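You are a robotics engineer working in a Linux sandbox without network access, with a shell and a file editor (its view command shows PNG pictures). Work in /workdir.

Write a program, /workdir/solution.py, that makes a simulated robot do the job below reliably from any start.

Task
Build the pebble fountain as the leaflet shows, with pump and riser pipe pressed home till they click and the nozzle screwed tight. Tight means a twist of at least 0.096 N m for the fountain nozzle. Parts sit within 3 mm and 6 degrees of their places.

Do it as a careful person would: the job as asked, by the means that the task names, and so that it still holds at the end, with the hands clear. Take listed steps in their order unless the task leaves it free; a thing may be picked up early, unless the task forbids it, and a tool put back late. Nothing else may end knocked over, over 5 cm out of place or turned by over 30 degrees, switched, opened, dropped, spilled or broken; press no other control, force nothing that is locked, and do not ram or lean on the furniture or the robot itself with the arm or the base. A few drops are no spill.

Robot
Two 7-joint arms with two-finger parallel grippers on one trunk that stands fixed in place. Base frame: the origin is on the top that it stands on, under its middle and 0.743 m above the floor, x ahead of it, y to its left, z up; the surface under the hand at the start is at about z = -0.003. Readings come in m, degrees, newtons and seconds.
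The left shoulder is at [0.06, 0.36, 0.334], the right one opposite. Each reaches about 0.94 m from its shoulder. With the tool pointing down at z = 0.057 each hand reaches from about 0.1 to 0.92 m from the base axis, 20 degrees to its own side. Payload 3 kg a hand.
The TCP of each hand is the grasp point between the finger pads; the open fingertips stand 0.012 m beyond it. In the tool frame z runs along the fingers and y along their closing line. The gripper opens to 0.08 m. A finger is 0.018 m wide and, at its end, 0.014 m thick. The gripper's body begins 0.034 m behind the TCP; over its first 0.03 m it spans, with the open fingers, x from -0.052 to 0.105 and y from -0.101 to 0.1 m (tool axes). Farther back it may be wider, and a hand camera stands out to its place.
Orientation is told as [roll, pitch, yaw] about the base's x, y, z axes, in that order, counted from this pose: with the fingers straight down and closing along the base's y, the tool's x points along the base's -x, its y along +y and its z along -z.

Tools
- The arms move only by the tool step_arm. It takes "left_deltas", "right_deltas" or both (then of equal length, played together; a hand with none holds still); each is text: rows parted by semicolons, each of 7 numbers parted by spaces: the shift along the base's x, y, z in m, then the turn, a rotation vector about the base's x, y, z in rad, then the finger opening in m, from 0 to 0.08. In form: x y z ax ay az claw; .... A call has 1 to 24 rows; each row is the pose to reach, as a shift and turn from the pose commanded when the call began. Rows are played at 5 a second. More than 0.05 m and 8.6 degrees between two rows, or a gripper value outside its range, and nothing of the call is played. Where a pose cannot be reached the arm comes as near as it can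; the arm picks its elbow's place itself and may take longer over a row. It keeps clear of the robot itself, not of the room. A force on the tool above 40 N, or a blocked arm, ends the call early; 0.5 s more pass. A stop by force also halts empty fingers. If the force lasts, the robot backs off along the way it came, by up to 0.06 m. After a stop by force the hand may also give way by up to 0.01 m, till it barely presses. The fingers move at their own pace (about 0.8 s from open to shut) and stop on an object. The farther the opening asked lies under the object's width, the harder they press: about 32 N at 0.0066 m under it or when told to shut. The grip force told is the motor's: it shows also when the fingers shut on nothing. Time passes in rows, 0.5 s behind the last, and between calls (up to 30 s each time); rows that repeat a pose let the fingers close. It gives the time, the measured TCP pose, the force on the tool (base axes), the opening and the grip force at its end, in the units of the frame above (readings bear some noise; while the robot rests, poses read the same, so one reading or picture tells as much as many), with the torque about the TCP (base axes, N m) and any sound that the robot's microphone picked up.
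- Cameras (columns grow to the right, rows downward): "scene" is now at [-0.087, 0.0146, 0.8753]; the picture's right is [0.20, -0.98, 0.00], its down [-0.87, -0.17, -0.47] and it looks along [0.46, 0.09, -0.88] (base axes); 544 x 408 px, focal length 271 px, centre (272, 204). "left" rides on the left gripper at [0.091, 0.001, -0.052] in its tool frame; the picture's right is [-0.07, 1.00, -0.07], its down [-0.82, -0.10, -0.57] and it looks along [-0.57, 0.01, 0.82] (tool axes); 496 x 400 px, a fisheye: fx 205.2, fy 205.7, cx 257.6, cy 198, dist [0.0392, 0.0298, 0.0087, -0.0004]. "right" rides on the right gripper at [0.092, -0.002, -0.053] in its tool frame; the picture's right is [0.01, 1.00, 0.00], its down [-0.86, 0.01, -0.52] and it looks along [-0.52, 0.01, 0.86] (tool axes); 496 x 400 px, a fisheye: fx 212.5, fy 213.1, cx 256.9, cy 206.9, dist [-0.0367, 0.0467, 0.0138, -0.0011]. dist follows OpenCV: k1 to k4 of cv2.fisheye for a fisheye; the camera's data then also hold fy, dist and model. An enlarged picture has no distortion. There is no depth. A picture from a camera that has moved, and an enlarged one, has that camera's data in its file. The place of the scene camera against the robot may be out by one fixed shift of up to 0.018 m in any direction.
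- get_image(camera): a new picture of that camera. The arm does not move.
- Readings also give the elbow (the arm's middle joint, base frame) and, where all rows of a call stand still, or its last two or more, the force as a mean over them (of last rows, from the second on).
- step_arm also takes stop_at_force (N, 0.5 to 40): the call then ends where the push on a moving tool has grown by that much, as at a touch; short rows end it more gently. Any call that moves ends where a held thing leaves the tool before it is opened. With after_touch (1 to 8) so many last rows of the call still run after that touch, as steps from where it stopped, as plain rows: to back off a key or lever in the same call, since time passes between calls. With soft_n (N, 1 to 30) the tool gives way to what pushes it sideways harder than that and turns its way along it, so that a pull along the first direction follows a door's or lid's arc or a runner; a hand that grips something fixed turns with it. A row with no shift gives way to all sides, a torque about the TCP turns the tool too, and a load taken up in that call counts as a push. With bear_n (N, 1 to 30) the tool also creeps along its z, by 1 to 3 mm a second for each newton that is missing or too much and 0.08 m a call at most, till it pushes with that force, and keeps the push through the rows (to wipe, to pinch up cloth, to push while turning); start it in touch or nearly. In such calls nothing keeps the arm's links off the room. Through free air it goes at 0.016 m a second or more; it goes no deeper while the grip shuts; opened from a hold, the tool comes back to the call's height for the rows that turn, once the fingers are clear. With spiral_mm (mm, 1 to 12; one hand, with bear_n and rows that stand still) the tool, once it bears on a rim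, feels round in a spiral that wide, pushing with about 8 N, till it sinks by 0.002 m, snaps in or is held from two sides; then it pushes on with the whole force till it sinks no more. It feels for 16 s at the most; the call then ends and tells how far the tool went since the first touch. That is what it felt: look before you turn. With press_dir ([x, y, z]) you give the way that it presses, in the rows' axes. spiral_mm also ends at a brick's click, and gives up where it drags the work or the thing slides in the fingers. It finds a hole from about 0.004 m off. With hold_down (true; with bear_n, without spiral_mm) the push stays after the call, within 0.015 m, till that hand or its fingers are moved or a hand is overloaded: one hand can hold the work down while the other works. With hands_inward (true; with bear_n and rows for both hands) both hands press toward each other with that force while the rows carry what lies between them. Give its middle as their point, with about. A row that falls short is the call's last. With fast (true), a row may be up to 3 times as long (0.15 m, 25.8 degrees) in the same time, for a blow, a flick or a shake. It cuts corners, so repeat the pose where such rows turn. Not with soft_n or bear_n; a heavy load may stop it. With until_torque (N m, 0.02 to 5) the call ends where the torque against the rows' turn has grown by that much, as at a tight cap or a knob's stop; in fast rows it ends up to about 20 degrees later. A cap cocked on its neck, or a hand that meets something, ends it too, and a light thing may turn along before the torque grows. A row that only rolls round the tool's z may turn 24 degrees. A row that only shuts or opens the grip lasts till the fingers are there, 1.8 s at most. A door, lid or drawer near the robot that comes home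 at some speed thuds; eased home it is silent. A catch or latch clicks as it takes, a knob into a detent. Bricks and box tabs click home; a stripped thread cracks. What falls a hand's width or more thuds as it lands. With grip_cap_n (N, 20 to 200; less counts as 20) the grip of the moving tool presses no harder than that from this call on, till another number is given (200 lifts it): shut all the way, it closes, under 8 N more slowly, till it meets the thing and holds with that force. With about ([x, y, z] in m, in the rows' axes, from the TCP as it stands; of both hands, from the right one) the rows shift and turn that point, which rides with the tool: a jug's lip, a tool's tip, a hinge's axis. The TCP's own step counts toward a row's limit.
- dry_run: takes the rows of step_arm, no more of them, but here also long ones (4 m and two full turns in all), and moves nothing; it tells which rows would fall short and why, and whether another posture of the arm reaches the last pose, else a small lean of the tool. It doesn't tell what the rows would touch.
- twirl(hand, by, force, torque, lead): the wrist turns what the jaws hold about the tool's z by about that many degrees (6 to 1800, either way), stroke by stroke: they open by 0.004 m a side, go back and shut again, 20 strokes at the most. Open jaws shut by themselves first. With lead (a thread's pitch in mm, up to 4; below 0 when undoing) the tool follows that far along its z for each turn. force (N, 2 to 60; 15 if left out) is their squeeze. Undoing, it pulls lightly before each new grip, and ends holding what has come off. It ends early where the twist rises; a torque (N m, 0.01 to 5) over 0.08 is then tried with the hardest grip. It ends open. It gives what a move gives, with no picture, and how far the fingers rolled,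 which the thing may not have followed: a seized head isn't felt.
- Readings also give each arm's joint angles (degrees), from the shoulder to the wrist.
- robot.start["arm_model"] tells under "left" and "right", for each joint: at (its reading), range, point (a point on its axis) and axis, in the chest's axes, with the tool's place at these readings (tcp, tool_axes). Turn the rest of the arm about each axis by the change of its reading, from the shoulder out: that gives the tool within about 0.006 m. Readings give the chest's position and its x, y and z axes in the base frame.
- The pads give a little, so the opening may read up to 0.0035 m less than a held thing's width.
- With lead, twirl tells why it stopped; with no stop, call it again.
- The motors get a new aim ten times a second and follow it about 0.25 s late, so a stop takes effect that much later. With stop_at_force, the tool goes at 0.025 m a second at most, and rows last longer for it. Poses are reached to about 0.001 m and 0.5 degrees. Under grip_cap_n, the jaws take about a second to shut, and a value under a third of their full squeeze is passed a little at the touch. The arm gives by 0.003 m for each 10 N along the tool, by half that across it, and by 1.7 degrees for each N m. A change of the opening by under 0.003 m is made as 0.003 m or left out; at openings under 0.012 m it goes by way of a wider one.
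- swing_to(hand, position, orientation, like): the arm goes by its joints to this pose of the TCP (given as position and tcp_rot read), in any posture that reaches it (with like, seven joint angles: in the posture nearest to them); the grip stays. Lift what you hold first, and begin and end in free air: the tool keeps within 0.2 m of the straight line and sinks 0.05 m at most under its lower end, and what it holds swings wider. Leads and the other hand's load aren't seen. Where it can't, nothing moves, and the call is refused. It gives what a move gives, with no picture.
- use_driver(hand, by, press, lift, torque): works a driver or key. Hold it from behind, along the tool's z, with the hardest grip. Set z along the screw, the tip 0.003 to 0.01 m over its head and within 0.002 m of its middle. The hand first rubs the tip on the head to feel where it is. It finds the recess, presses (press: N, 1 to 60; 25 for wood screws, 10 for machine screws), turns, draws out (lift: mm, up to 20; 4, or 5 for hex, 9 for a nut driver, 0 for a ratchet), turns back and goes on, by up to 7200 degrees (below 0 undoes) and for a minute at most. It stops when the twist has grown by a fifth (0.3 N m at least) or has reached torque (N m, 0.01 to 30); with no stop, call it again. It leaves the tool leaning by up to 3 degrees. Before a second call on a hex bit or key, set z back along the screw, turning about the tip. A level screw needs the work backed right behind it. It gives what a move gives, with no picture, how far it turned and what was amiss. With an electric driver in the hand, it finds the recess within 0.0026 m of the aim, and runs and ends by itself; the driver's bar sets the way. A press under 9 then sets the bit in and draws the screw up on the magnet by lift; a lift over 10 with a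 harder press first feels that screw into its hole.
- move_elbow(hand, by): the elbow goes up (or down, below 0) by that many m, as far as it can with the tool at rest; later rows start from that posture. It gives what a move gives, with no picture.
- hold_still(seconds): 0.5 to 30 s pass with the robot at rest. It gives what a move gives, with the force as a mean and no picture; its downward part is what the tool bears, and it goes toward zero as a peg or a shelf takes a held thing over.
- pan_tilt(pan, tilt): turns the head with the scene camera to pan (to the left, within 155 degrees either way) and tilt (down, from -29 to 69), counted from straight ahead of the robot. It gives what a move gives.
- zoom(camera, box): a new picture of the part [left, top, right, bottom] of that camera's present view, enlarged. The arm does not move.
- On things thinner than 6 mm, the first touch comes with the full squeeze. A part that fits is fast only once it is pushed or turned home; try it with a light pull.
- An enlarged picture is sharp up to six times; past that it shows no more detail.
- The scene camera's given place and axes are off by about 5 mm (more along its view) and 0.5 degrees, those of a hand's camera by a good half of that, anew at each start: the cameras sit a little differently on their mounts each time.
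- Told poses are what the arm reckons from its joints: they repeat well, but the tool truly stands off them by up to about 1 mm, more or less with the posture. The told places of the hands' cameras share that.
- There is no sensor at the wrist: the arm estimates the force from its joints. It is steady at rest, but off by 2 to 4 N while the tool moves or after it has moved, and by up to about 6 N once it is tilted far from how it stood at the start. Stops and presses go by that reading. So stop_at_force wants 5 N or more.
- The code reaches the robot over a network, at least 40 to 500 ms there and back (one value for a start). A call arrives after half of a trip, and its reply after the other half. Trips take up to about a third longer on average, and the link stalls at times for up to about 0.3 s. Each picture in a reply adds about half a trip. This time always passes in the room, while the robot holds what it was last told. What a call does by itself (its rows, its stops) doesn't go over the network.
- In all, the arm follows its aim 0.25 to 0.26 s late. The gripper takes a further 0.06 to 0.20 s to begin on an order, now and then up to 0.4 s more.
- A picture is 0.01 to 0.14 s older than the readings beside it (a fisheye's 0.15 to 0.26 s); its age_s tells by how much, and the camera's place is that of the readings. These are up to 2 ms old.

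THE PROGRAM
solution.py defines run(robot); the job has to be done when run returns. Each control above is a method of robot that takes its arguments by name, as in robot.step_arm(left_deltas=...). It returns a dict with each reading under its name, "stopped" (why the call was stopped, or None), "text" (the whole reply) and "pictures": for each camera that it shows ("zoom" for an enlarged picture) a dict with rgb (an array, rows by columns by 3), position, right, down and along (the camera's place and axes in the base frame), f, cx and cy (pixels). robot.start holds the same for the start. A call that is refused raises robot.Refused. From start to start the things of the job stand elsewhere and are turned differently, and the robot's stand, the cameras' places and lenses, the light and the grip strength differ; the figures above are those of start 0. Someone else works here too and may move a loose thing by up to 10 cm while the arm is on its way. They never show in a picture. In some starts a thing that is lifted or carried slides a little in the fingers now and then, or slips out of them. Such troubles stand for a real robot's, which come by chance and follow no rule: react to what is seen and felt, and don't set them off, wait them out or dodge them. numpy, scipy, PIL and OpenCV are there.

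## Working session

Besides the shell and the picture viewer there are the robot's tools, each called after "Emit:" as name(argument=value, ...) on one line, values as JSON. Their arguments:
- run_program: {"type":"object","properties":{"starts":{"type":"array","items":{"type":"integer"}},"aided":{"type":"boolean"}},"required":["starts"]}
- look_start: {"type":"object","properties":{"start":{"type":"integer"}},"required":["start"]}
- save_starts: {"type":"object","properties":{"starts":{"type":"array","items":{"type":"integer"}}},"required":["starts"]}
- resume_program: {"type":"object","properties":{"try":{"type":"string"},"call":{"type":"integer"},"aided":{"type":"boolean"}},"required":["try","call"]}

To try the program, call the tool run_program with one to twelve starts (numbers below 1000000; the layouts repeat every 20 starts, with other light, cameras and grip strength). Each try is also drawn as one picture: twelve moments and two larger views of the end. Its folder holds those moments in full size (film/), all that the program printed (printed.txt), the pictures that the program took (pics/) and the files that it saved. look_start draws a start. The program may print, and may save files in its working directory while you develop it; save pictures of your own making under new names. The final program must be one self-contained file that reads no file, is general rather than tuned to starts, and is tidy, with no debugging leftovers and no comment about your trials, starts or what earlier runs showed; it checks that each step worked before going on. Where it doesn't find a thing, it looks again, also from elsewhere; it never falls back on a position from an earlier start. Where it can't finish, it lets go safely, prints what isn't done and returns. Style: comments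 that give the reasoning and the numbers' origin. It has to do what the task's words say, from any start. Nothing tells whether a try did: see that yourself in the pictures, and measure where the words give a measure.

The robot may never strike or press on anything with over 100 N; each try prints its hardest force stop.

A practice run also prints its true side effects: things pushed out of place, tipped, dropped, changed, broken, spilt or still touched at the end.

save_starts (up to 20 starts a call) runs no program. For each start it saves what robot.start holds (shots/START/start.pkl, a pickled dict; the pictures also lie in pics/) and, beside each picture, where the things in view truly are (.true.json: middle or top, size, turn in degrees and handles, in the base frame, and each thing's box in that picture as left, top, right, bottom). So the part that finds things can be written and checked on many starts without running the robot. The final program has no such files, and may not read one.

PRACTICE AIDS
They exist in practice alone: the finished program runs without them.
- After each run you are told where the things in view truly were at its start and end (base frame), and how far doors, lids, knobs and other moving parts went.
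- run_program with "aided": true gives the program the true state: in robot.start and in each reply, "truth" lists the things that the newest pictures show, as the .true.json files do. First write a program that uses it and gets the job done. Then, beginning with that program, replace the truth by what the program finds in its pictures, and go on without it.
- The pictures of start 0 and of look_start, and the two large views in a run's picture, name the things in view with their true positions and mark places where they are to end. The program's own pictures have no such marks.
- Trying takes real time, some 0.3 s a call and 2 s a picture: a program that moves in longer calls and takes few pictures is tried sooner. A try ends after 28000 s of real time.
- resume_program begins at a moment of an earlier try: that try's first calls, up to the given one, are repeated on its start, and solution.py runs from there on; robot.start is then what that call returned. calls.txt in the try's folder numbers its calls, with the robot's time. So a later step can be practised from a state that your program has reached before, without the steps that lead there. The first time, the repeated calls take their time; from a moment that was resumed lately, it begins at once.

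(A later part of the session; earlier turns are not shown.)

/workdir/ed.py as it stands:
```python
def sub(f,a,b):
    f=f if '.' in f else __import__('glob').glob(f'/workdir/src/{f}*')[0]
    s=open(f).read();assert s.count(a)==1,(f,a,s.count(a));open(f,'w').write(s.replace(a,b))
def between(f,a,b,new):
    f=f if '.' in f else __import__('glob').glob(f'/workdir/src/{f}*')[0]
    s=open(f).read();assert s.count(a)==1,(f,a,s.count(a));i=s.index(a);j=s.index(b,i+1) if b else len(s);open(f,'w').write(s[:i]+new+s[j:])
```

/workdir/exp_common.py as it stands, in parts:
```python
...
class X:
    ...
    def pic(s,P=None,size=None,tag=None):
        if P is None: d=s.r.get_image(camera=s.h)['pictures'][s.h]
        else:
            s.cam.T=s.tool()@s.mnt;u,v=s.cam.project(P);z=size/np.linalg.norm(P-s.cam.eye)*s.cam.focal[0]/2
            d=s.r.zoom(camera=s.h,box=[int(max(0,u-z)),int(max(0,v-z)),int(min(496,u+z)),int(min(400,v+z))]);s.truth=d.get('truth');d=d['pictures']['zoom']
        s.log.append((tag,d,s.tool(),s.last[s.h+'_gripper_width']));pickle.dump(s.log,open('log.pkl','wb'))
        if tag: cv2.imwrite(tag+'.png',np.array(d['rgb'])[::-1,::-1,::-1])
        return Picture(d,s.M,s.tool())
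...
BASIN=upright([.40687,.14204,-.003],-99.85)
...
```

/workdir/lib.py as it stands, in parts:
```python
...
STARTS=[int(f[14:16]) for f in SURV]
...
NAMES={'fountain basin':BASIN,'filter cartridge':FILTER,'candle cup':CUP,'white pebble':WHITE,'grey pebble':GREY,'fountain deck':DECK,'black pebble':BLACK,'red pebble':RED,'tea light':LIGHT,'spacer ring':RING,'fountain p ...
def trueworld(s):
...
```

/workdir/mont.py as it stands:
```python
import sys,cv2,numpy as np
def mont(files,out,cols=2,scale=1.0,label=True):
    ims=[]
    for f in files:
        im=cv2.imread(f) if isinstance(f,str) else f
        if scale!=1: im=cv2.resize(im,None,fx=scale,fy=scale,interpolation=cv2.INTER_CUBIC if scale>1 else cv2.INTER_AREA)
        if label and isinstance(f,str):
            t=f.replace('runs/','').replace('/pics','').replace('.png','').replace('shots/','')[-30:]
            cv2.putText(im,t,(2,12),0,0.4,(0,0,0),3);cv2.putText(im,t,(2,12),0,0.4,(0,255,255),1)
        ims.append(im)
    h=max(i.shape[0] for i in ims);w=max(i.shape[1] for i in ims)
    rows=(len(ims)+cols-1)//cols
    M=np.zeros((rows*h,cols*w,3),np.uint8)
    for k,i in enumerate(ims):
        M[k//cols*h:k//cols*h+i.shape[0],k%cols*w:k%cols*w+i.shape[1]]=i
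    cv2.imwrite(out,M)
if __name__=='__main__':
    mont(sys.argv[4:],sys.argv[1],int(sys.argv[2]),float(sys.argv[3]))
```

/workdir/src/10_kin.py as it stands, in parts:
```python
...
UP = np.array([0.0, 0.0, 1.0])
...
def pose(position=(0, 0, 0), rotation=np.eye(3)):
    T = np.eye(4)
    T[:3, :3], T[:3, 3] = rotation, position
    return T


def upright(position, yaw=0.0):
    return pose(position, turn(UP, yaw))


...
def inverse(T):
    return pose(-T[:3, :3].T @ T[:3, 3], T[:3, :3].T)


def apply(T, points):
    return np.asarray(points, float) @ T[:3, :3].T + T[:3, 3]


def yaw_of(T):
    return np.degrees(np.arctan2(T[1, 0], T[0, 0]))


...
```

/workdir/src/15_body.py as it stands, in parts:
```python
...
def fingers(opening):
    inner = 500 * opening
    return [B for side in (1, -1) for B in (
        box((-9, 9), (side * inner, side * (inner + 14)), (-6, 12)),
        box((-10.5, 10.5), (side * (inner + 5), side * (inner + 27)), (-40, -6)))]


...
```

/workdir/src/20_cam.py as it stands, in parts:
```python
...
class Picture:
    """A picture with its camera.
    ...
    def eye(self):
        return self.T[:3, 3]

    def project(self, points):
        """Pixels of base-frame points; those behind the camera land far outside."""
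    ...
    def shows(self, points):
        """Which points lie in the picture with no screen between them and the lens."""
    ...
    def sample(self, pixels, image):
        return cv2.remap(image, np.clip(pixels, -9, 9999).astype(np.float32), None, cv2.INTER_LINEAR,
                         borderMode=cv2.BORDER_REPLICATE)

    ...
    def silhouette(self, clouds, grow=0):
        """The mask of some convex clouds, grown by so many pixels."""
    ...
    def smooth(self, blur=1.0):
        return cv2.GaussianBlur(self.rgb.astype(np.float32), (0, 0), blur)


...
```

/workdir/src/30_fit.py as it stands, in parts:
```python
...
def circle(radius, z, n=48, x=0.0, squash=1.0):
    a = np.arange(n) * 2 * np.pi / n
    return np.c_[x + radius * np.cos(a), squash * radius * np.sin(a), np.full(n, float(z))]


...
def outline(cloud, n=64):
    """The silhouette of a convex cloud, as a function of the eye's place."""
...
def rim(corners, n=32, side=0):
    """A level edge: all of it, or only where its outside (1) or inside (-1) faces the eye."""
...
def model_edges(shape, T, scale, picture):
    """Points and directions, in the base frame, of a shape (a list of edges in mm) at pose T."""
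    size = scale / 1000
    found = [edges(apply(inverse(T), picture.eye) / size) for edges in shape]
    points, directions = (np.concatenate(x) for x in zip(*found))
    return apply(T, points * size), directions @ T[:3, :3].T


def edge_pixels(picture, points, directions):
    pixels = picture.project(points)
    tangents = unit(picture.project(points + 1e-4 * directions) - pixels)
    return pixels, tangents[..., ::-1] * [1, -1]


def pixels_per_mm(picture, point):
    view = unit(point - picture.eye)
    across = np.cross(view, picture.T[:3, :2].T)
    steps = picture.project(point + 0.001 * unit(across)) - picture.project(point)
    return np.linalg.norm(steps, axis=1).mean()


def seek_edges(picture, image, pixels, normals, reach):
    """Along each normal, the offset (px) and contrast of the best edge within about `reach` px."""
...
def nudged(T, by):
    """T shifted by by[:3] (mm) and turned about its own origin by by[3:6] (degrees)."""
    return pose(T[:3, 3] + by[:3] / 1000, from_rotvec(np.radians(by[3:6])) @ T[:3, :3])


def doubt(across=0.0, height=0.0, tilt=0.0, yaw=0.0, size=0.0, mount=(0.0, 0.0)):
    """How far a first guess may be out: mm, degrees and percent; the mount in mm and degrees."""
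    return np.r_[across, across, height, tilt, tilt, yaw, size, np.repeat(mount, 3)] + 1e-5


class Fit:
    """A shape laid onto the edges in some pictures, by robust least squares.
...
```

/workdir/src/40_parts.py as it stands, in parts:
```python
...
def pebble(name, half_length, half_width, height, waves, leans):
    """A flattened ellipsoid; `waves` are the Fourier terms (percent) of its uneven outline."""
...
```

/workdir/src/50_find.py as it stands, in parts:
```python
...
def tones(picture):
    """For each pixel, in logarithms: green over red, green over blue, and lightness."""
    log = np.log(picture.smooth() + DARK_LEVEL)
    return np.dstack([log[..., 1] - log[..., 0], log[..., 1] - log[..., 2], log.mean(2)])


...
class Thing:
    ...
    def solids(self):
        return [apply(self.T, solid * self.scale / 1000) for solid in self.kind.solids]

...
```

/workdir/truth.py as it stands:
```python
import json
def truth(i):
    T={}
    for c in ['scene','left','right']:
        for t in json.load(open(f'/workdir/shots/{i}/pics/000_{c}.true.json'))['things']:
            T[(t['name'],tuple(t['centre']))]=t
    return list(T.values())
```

View /workdir/tmp/a.png

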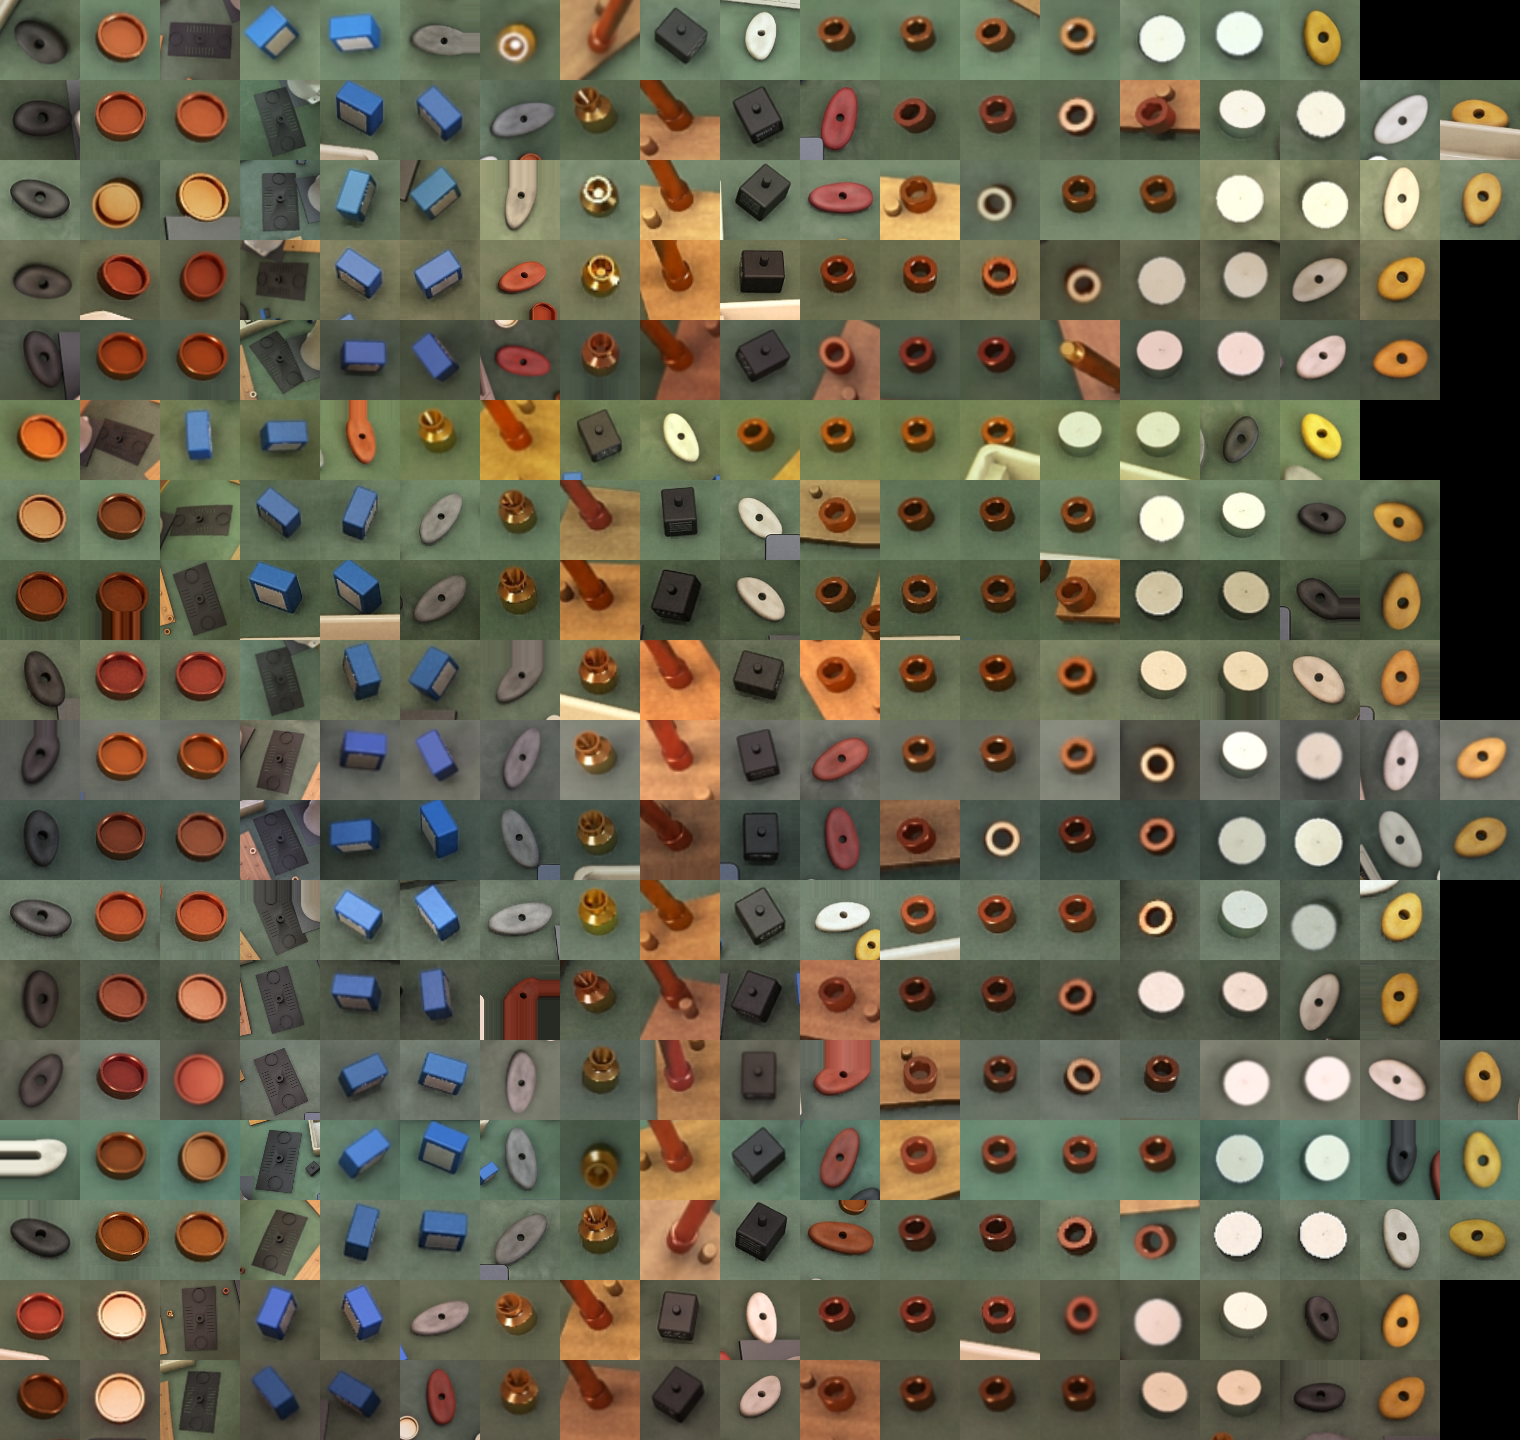

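```bash
cd /workdir && cat > t7.py <<'E'
exec(open('lib.py').read())
from truth import truth
dims=dict(grey=(58,25.5,17.4),red=(50,24.5,17.4),white=(43.5,23,16.4),black=(36.5,21,16.4),yellow=(31,19.5,15.5))
obs={n:[] for n in dims}
for s in STARTS:
    S,P,W=trueworld(s)
    for t in {t['name']:t for t in S['truth']+truth(s-40)}.values():
        if t['name'].endswith('pebble'):
            T=upright([*t['centre'][:2],W.table],t['yaw'])
            for p in P[1:9]:
                if p.shows(apply(T,circle(1,0)*[t['size'][0]*.55,t['size'][1]*.6,0])).all():
                    p.screens=[];obs[t['name'][:-7]].append([p,T,W.scale,T,np.array(t['size'])*1000/W.scale])
pickle.dump(obs,open('tmp/pebobs.pkl','wb'))
ims=[]
for n,(a,b,h) in dims.items():
    g=np.stack(np.meshgrid(np.arange(-65,65,.4),-np.arange(-35,35,.4),[h*.75]),-1)[:,:,0]/1000;acc=[]
    for p,T,sc,_,_ in obs[n]:
        f=Fit(pebble(n,a,b,h,[0,0],()).shape,[p],T,sc,doubt(5),5)
        f=Fit([rim(circle(6.3,h))],[p],f.T,sc,doubt(5),3)
        acc.append(p.sample(p.project(apply(f.T,g*sc)),p.rgb)[:,:,::-1])
    print(n,len(acc),np.mean([o[4] for o in obs[n]],0),np.std([o[4] for o in obs[n]],0))
    ims+=[np.median(acc,0).astype(np.uint8)]+[acc[i*(len(acc)-1)//3].copy() for i in range(4)]
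mont(ims,'tmp/a.png',5,1)
E
python3 t7.py
```

```text
grey 13 [115.91  51.19  17.34] [0.28 0.33 0.28]
red 12 [99.72 48.75 17.35] [0.29 0.27 0.3 ]
white 17 [86.71 45.73 16.39] [0.27 0.27 0.27]
black 17 [73.13 41.78 16.4 ] [0.34 0.29 0.28]
yellow 6 [61.25 38.61 15.31] [0.37 0.15 0.28]
```

View /workdir/tmp/a.png

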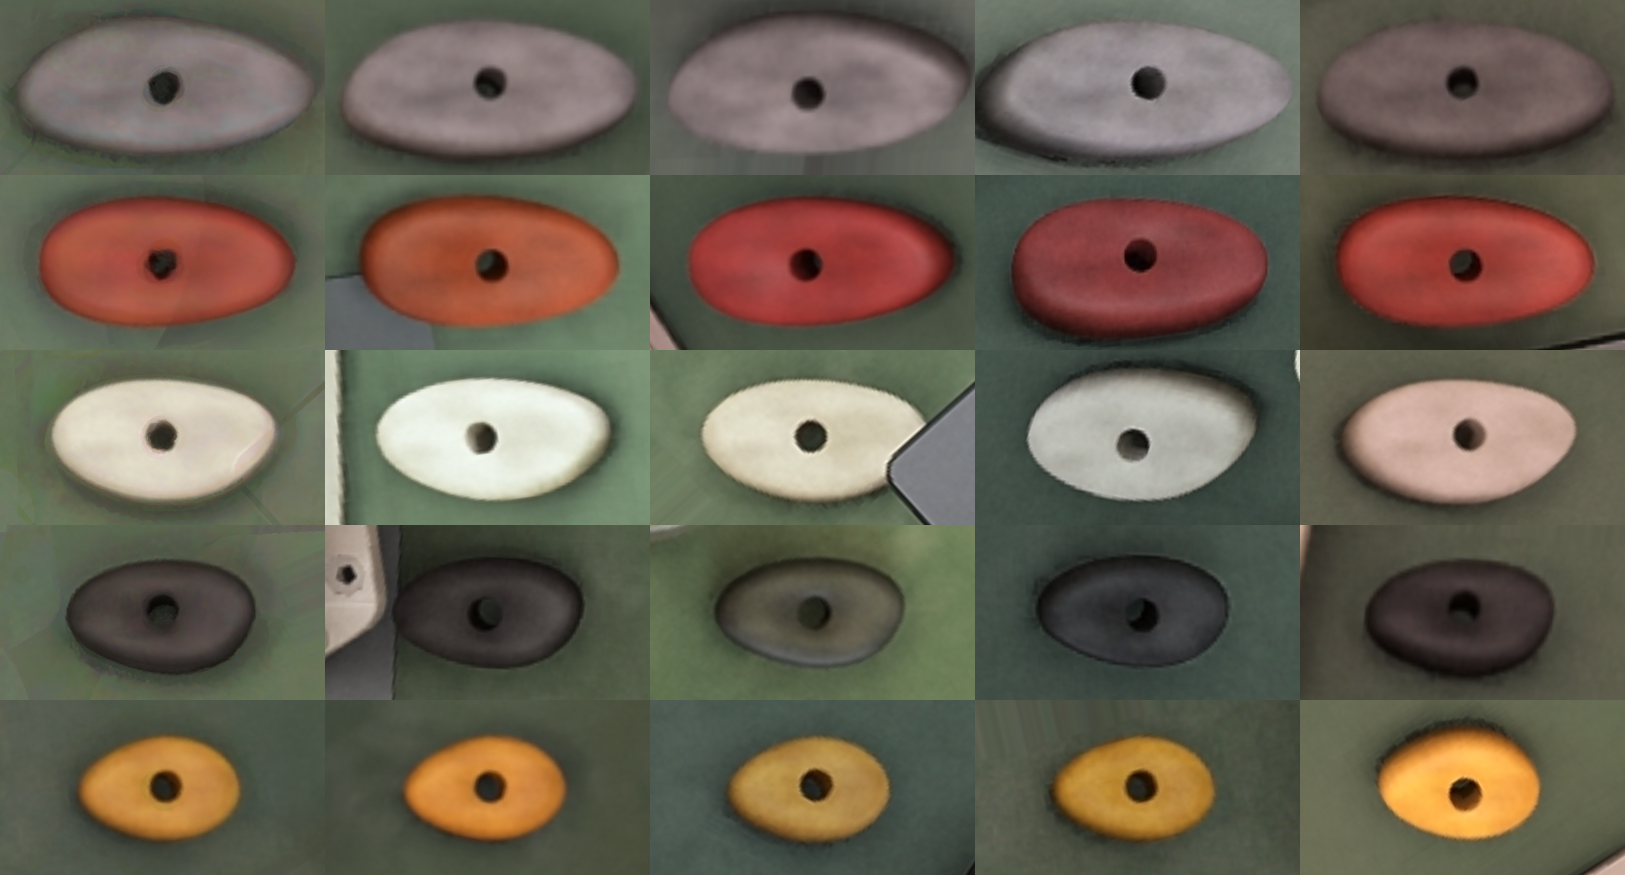

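```bash
cd /workdir && cat > learn.py <<'E'
def learn(build,x,sig,views,vsig,reaches=(4,3,2,1.5,1,.7,.5)):
    """views: [pic,T,scale]; vsig: prior on per-view (x,y,z,rx,ry,rz) (list or one)"""
    x=np.array(x,float);x0=x.copy();sig=np.array(sig,float);n=len(x)
    vs=np.broadcast_to(np.array(vsig,float)+1e-5,(len(views),6));V=np.zeros((len(views),6));ims=[v[0].smooth() for v in views]
    for reach in reaches:
        sh=build(*x);shs=[build(*(x+.02*sig[i]*np.eye(n)[i])) for i in range(n)];E=[]
        for k,((p,T0,sc),im) in enumerate(zip(views,ims)):
            T=nudged(T0,V[k]);P,D=model_edges(sh,T,sc,p);ok=p.shows(P);P,D=P[ok],D[ok];px,nm=edge_pixels(p,P,D)
            ppm=pixels_per_mm(p,P.mean(0));r=max(1.5,reach*ppm);off,c=seek_edges(p,im,px,nm,r);J=np.zeros((len(P),n+6*len(views)))
            for i in range(n):
                p2,n2=edge_pixels(p,*model_edges(shs[i],T,sc,p));j=cKDTree(np.c_[p2,n2*20]).query(np.c_[px,nm*20])[1]
                d=np.sum((p2[j]-px)*nm,1);J[:,i]=np.where(np.linalg.norm(p2[j]-px,axis=1)<.6*ppm,d,0)/(.02*sig[i])
            for i in range(6): J[:,n+6*k+i]=np.sum((p.project(apply(nudged(T,.01*np.eye(6)[i])@inverse(T),P))-px)*nm,1)/.01
            E.append((J/(.3*r),off/(.3*r),c))
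        J,m,c=(np.concatenate(a) for a in zip(*E));S=np.r_[sig,vs.ravel()];cur=np.r_[x-x0,V.ravel()];st=0*cur
        for sp in (4,2,1,1):
            w=(c/(c+.05))**2/(sp+(m-J@st)**2);st=np.linalg.solve(J.T@(w[:,None]*J)+np.diag(S**-2.),J.T@(w*m)-cur/S**2)
        x+=st[:n];V+=st[n:].reshape(-1,6)
    class F: pass
    out=[]
    for k,(p,T0,sc) in enumerate(views):
        f=F();f.shape=build(*x);f.T=nudged(T0,V[k]);f.scale=sc;f.pic=p;out.append(f)
    return x,V,np.mean((c>.03)/(1+(m-J@st)**2)),out
def crop(f,size=240,gamma=.7):
    u=f.pic.project(model_edges(f.shape,f.T,f.scale,f.pic)[0]);c=(u.max(0)+u.min(0))/2;r=np.ptp(u,axis=0).max()*.6;k=size/2/r
    im=cv2.warpAffine((255*(f.pic.rgb[:,:,::-1]/255.)**gamma).astype(np.uint8),np.array([[k,0,size/2-k*c[0]],[0,k,size/2-k*c[1]]]),(size,size),flags=cv2.INTER_CUBIC)
    for v in ((u-c)*k+size/2)[f.pic.shows(model_edges(f.shape,f.T,f.scale,f.pic)[0])]: cv2.circle(im,tuple((v*16).round().astype(int)),12,(255,0,255),-1,cv2.LINE_AA,4)
    return im[::-1,::-1].copy()
E
echo "exec(open('learn.py').read())" >> lib.py
cat > t7.py <<'E'
exec(open('lib.py').read())
from truth import truth
dims=dict(grey=(58,25.6,17.4),red=(49.9,24.4,17.4),white=(43.4,22.9,16.4),black=(36.6,20.9,16.4),yellow=(30.6,19.3,15.4))
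obs=pickle.load(open('tmp/pebobs.pkl','rb'))
D=pickle.load(open('runs/009_start20/dims.pkl','rb'));M=nudged(np.eye(4),np.array([0.72,1.14,2.39,.22,.24,-.17]))
ims=[]
for n,(a,b,h) in dims.items():
    def build(p,q,rh,zh,k0,*waves):
        t=np.arange(48)*2*np.pi/48
        terms=np.concatenate([[np.cos(k*t),np.sin(k*t)] for k in range(1,len(waves)//2+1)])
        loop=circle(1,0)*[a,b,0]*(1+(k0+np.dot(waves,terms))/100)[:,None]
        cloud=np.concatenate([loop*np.cos(e)**p+UP*h/2*(1+np.sign(e)*abs(np.sin(e))**q) for e in np.linspace(-1.3,1.3,13)])
        return [outline(cloud,96),rim(circle(rh,h-zh),32)]
    views=[[o[0],o[1],o[2]] for o in obs[n]];vs=[[5,5,0,0,0,.5]]*len(views)
    x0=[.6,.8,6.4,0,0]+[0]*10;sg=[.1,.1,.3,.5,3]+[5]*10
    x,V,cl,F=learn(build,x0,sg,views,vs,(6,5,4,3,2,1.5))
    views=[[f.pic,pose(f.T[:3,3],v[1][:3,:3]),f.scale] for f,v in zip(F,views)]
    for d,T in D.get(n,[]):
        p=Picture(d,M,[T@B for B in PALM+fingers(.08)]);t=[t for t in truth(0) if t['name'].startswith(n)]
        T0=upright([*t[0]['centre'][:2],-.003],t[0]['yaw']) if t else upright([.372,-.318,-.003],90)
        f=Fit(build(*x),[p],T0,1,doubt(5,yaw=5),6)
        if f.support>.5: views.append([p,f.T,1]);vs=vs+[[5,5,0,0,0,5]];print('  close',yaw_of(f.T)-yaw_of(T0),f.support)
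    x,V,cl,F=learn(build,x,sg,views,vs,(2,1.5,1,.7,.5,.4));print(n,x,'%.2f'%cl)
    ims+=[crop(f,300) for f in F[:3]+F[-2:]]
mont(ims,'tmp/a.png',5,.9)
E
python3 t7.py
```

```text
grey [ 0.57  1.15  6.13  5.51 -0.59  0.1   0.02 -0.18 -0.62  1.88 -2.7   0.82  1.01  0.17 -0.19] 0.77
red [ 0.35  0.61  5.98  1.75  3.92 -0.13 -0.2  -0.33  0.08  3.53 -0.25 -1.41 -0.25 -0.11  0.03] 0.78
white [ 0.72  0.83  5.93  3.1   2.86 -0.1   0.27 -0.79  0.07  0.39  3.25  0.07  1.3   0.01  0.06] 0.83
  close 0.08681955252566098 0.8671875
black [ 0.27  0.6   6.39 -0.    5.16 -0.1  -1.12 -1.13  0.23 -2.75  1.68 -0.16  1.26  0.08 -0.12] 0.79
  close -4.492776487215679 0.5859375
yellow [ 0.89  0.71  5.92  2.2   3.1   0.08 -0.12 -0.39 -0.24 -3.1  -1.21  1.15  0.02 -0.14  0.01] 0.85
```

View /workdir/tmp/a.png

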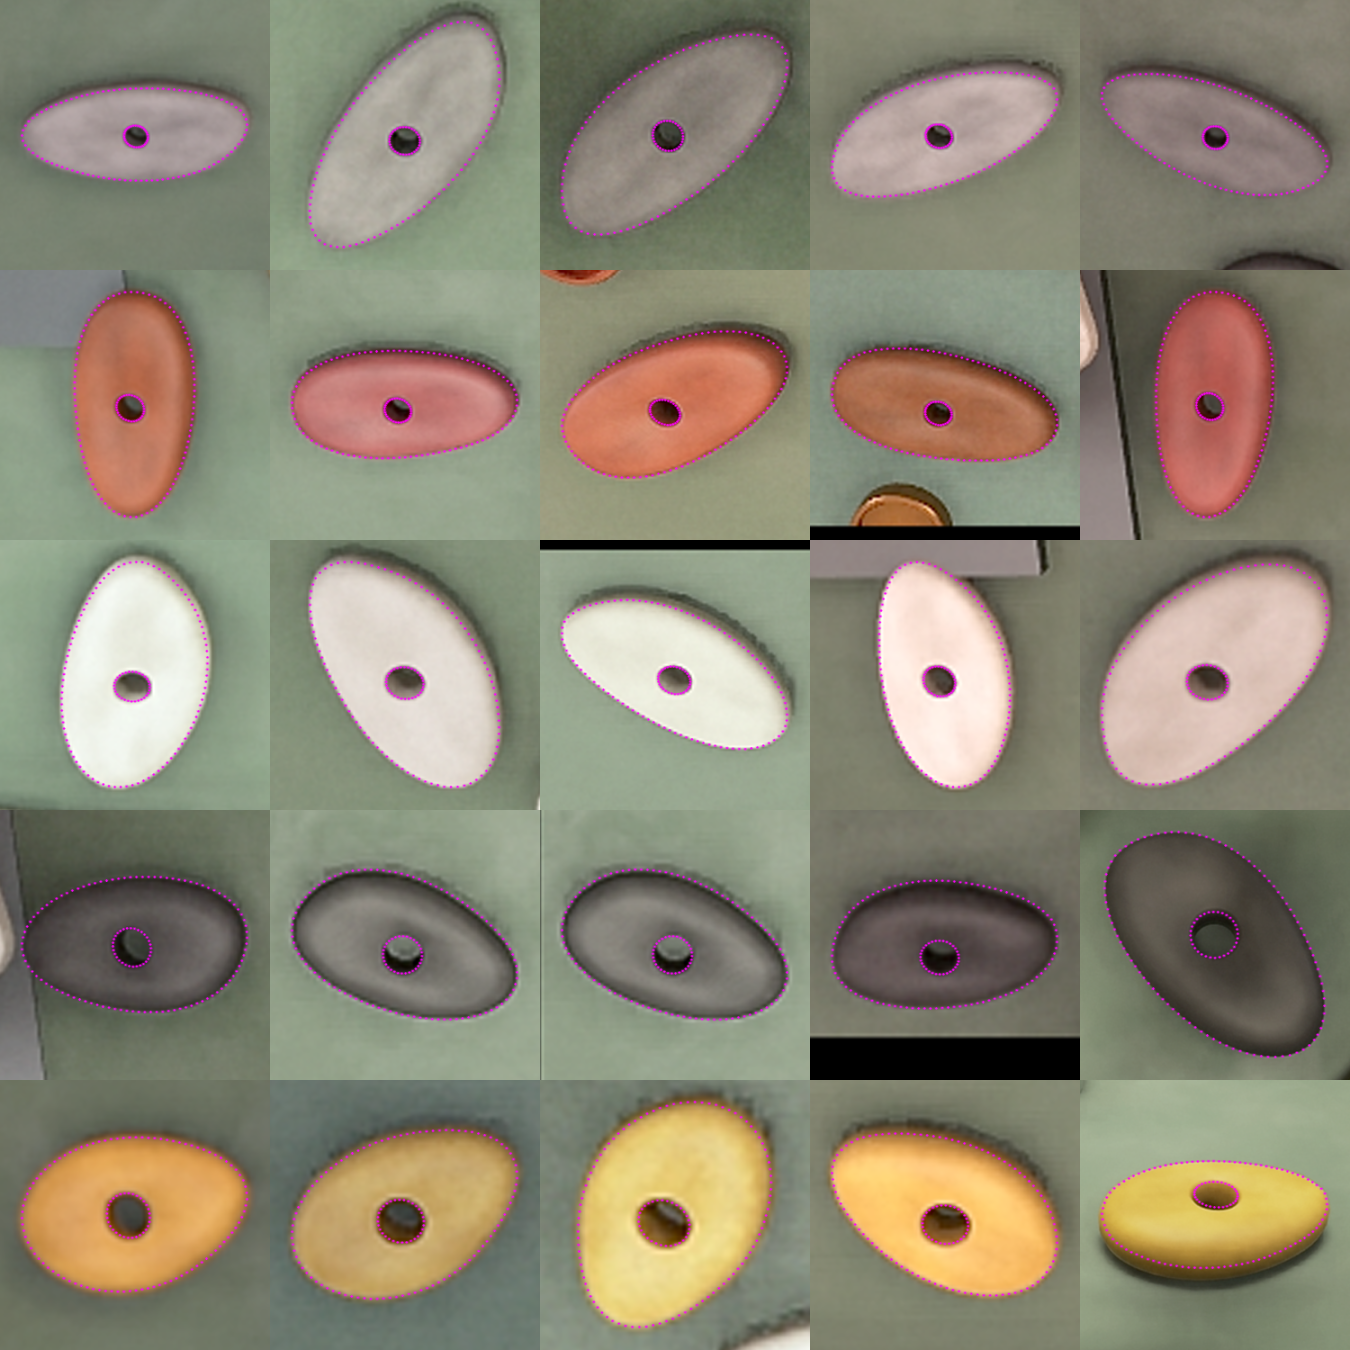

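```bash
cd /workdir && cat > t7.py <<'E'
exec(open('lib.py').read())
from truth import truth
dims=dict(grey=(58,25.6,17.4,1.88,-2.7,.82,1.01),red=(49.9,24.4,17.4,3.4,-.25,-1.35,-.25),white=(43.4,22.9,16.4,.39,3.2,.07,1.3),black=(36.6,20.9,16.4,-2.75,1.68,-.16,1.26),yellow=(30.6,19.3,15.4,-3.05,-1.2,1.2,0))
D=pickle.load(open('runs/009_start20/dims.pkl','rb'));M=nudged(np.eye(4),np.array([0.72,1.14,2.39,.22,.24,-.17]))
w=pickle.load(open('tmp/w40.pkl','rb'))
ims=[]
for n,(a,b,h,*wv) in dims.items():
    def build(p,q,rh,zh,a,b,*waves):
        t=np.arange(48)*2*np.pi/48
        terms=np.concatenate([[np.cos(k*t),np.sin(k*t)] for k in (3,4)])
        loop=circle(1,0)*[a,b,0]*(1+np.dot(waves,terms)/100)[:,None]
        cloud=np.concatenate([loop*np.cos(e)**p+UP*h/2*(1+np.sign(e)*abs(np.sin(e))**q) for e in np.linspace(-1.45,1.45,15)])
        return [outline(cloud,96),rim(circle(rh,h-zh),32)]
    x=[.4,.6,6.3,0,a,b]+wv;sg=[.1,.1,.3,.5,1,1]+[.3]*4;views=[]
    for d,T in D.get(n,[]):
        p=Picture(d,M,[T@B for B in PALM+fingers(.08)]);t=[t for t in truth(0) if t['name'].startswith(n)]
        T0=upright([*t[0]['centre'][:2],-.003],t[0]['yaw']) if t else [T for k,T,_ in w['loose'] if k[0]=='y'][0]
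        f=max((Fit(build(*x),[p],T0@upright([0,0,0],y),1,doubt(5,yaw=5),5) for y in (0,180)),key=lambda f:f.closeness)
        views.append([p,f.T,1]);print('  close',f.T[:3,3]*1000,'%.1f %.2f'%(yaw_of(f.T)-yaw_of(T0),f.closeness))
    if views:
        x,V,cl,F=learn(build,x,sg,views,[5,5,0,0,0,5],(1.5,1,.7,.5,.4,.3));print(n,x,'%.2f'%cl)
        ims+=[crop(f,400) for f in F]
mont(ims,'tmp/a.png',4,1)
import collections
R=collections.defaultdict(list)
for s in STARTS:
    S,P,W=trueworld(s);w=pickle.load(open(f'tmp/w{s}.pkl','rb'))
    TH=[Thing(NAMES[t['name']],upright([*t['centre'][:2],t['foot_top_z'][0]],t['yaw']),W.scale) for t in S['truth']]+[Thing(k,T,W.scale) for n,T,_ in w['loose'] for k in (PUMP,NOZZLE,YELLOW,PIPE) if k.name==n]+[Thing(BOARD,w['board'],W.scale)]
    for p in P:
        if p.whole or p.bare.sum()<999: continue
        tn=tones(p);m=np.median(tn[p.bare],0)
        for t in TH:
            c=t.solids()[0]
            if t.kind is BASIN or p.shows(c[::7]).mean()>.9:
                k=p.silhouette([c])
                if k.sum()>50:R[t.kind.name].append(np.median(tn[k],0)-m)
for k,v in R.items(): print(k,len(v),np.min(v,0),np.median(v,0),np.max(v,0))
E
python3 t7.py
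```

```text
  close [ 362.93 -139.85   -3.  ] 0.3 0.33
  close [ 363.05 -140.11   -3.  ] -181.2 0.32
grey [ 0.46  0.5   6.61  1.1  59.51 26.24  1.94 -2.37  0.74  1.27] 0.48
  close [505.76 -77.52  -3.  ] 2.8 0.33
  close [505.62 -77.49  -3.  ] -177.2 0.32
white [ 0.49  0.49  6.32  0.99 44.5  23.89  0.34  3.21  0.19  1.32] 0.57
  close [519.44  65.05  -3.  ] 2.2 0.33
  close [523.98  62.48  -3.  ] 0.3 0.18
black [ 0.44  0.69  6.87 -0.27 38.19 22.26 -2.57  1.45 -0.21  1.3 ] 0.53
  close [ 379.06 -316.16   -3.  ] -170.7 0.36
yellow [ 0.33  0.45  6.46  0.27 30.85 19.11 -2.46 -1.19  1.28 -0.17] 0.42
basin 109 [-0.3  -0.21 -1.26] [-0.17 -0.06  0.53] [0.06 0.15 0.96]
cup 71 [-0.92 -0.16 -0.62] [-0.64  0.23  0.05] [-0.02  0.59  0.93]
tea light 76 [-0.24 -0.23  0.01] [-0.12 -0.11  0.78] [0.09 0.03 1.16]
grey pebble 26 [-0.2  -0.19 -0.43] [-0.13 -0.14  0.27] [-0.01  0.02  0.46]
red pebble 28 [-0.95 -0.2  -0.66] [-0.73 -0.02 -0.01] [-0.55  0.37  0.2 ]
pump 28 [-0.2  -0.18 -0.74] [-0.14 -0.14 -0.38] [-0.1  -0.07 -0.14]
yellow pebble 36 [-0.49  0.35 -0.3 ] [-0.35  0.54  0.27] [-0.08  0.76  0.47]
filter 51 [ 0.07 -0.7  -0.29] [ 0.21 -0.54  0.09] [ 0.45 -0.38  0.44]
ring 145 [-0.88 -0.17 -0.75] [-0.52  0.16 -0.29] [0.01 0.63 0.96]
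white pebble 31 [-0.22 -0.18  0.44] [-0.15 -0.1   0.68] [ 0.06 -0.04  0.89]
nozzle 39 [-0.6   0.03 -0.49] [-0.35  0.35 -0.23] [-0.17  0.83  0.38]
deck 23 [-0.21 -0.21 -0.6 ] [-0.14 -0.15 -0.3 ] [0.   0.01 0.42]
pipe 45 [-1.04  0.05 -0.73] [-0.8   0.32 -0.39] [-0.35  0.99  0.31]
board 35 [-0.5   0.02  0.15] [-0.37  0.22  0.36] [-0.1   0.45  0.85]
black pebble 28 [-0.21 -0.18 -0.62] [-0.16 -0.14 -0.34] [-0.12 -0.09 -0.11]
```

View /workdir/tmp/a.png

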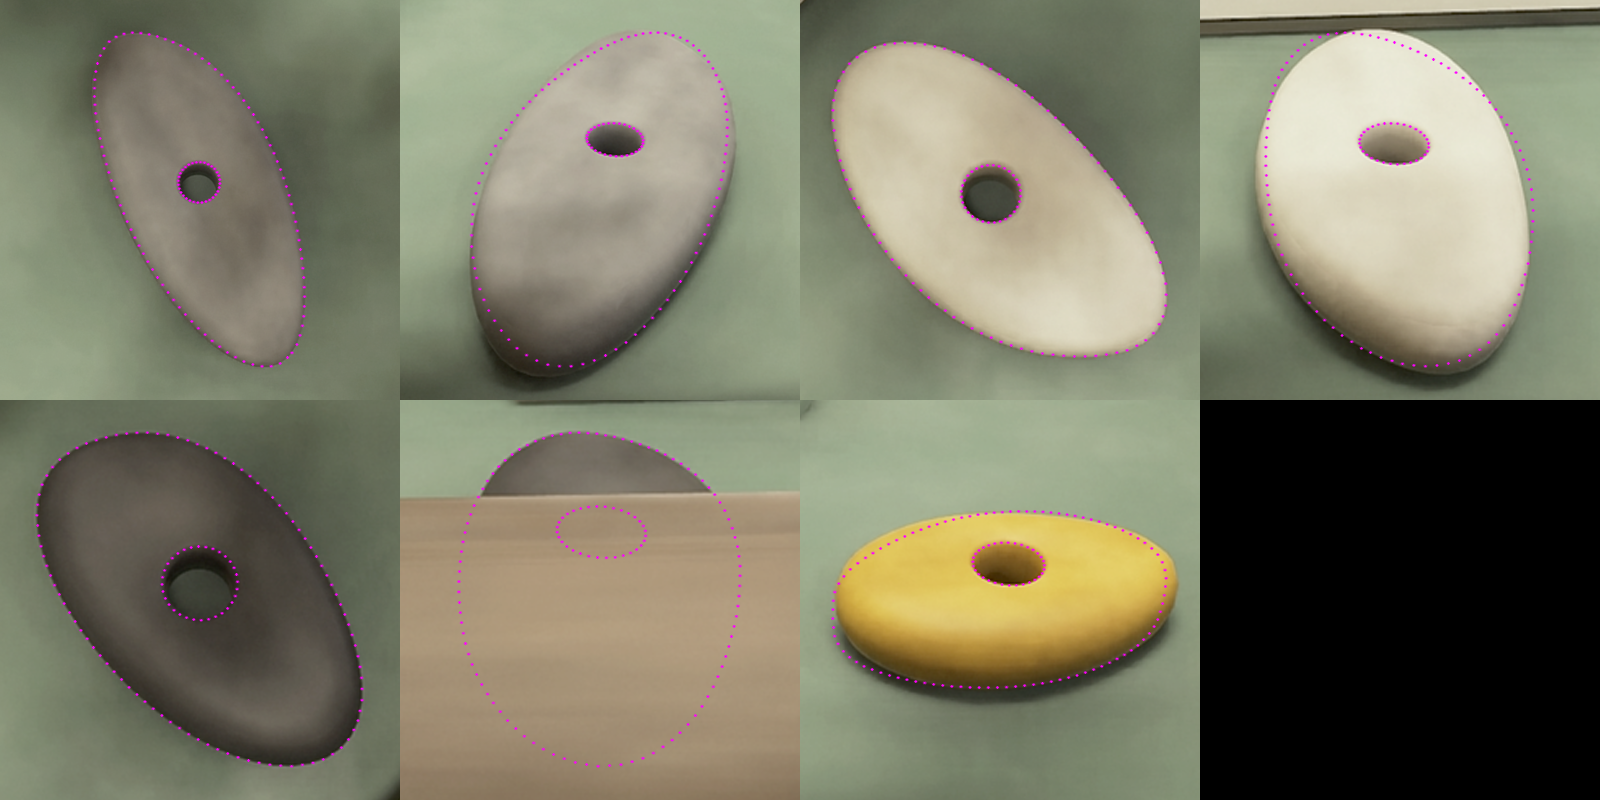

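```bash
cd /workdir && python3 - <<'E'
from ed import *
between('t7.py','import collections',None,'')
sub('t7.py','x=[.4,.6,6.3,0,a,b]+wv;sg=[.1,.1,.3,.5,1,1]','x=[.6,.6,6.4,0,a+1.8,b+1.6]+wv;sg=[.1,.1,.3,.5,1,1]')
sub('t7.py','for y in (0,180))','for y in ((0,) if t else (0,180)))')
sub('t7.py','D.get(n,[]):',"D.get(n,[])[:1 if n=='black' else 2]:")
E
python3 t7.py
```

```text
  close [ 363.23 -140.38   -3.  ] -0.1 0.45
  close [ 363.19 -139.87   -3.  ] 0.4 0.40
grey [ 0.36  0.45  6.52  0.15 59.58 26.76  2.   -2.13  0.27  1.29] 0.60
  close [505.64 -77.44  -3.  ] -1.0 0.38
  close [505.92 -77.63  -3.  ] -1.7 0.38
white [ 0.35  0.41  6.29  0.62 44.34 23.72  0.41  3.25  0.23  1.12] 0.72
  close [520.88  63.18  -3.  ] -0.3 0.41
black [ 0.62  0.65  6.82 -0.25 38.24 22.29 -2.58  1.43 -0.26  1.29] 0.87
  close [ 380.17 -316.51   -3.  ] 3.7 0.49
yellow [ 0.44  0.6   6.49  0.73 31.87 20.51 -2.99 -1.12  0.64  0.08] 0.87
```

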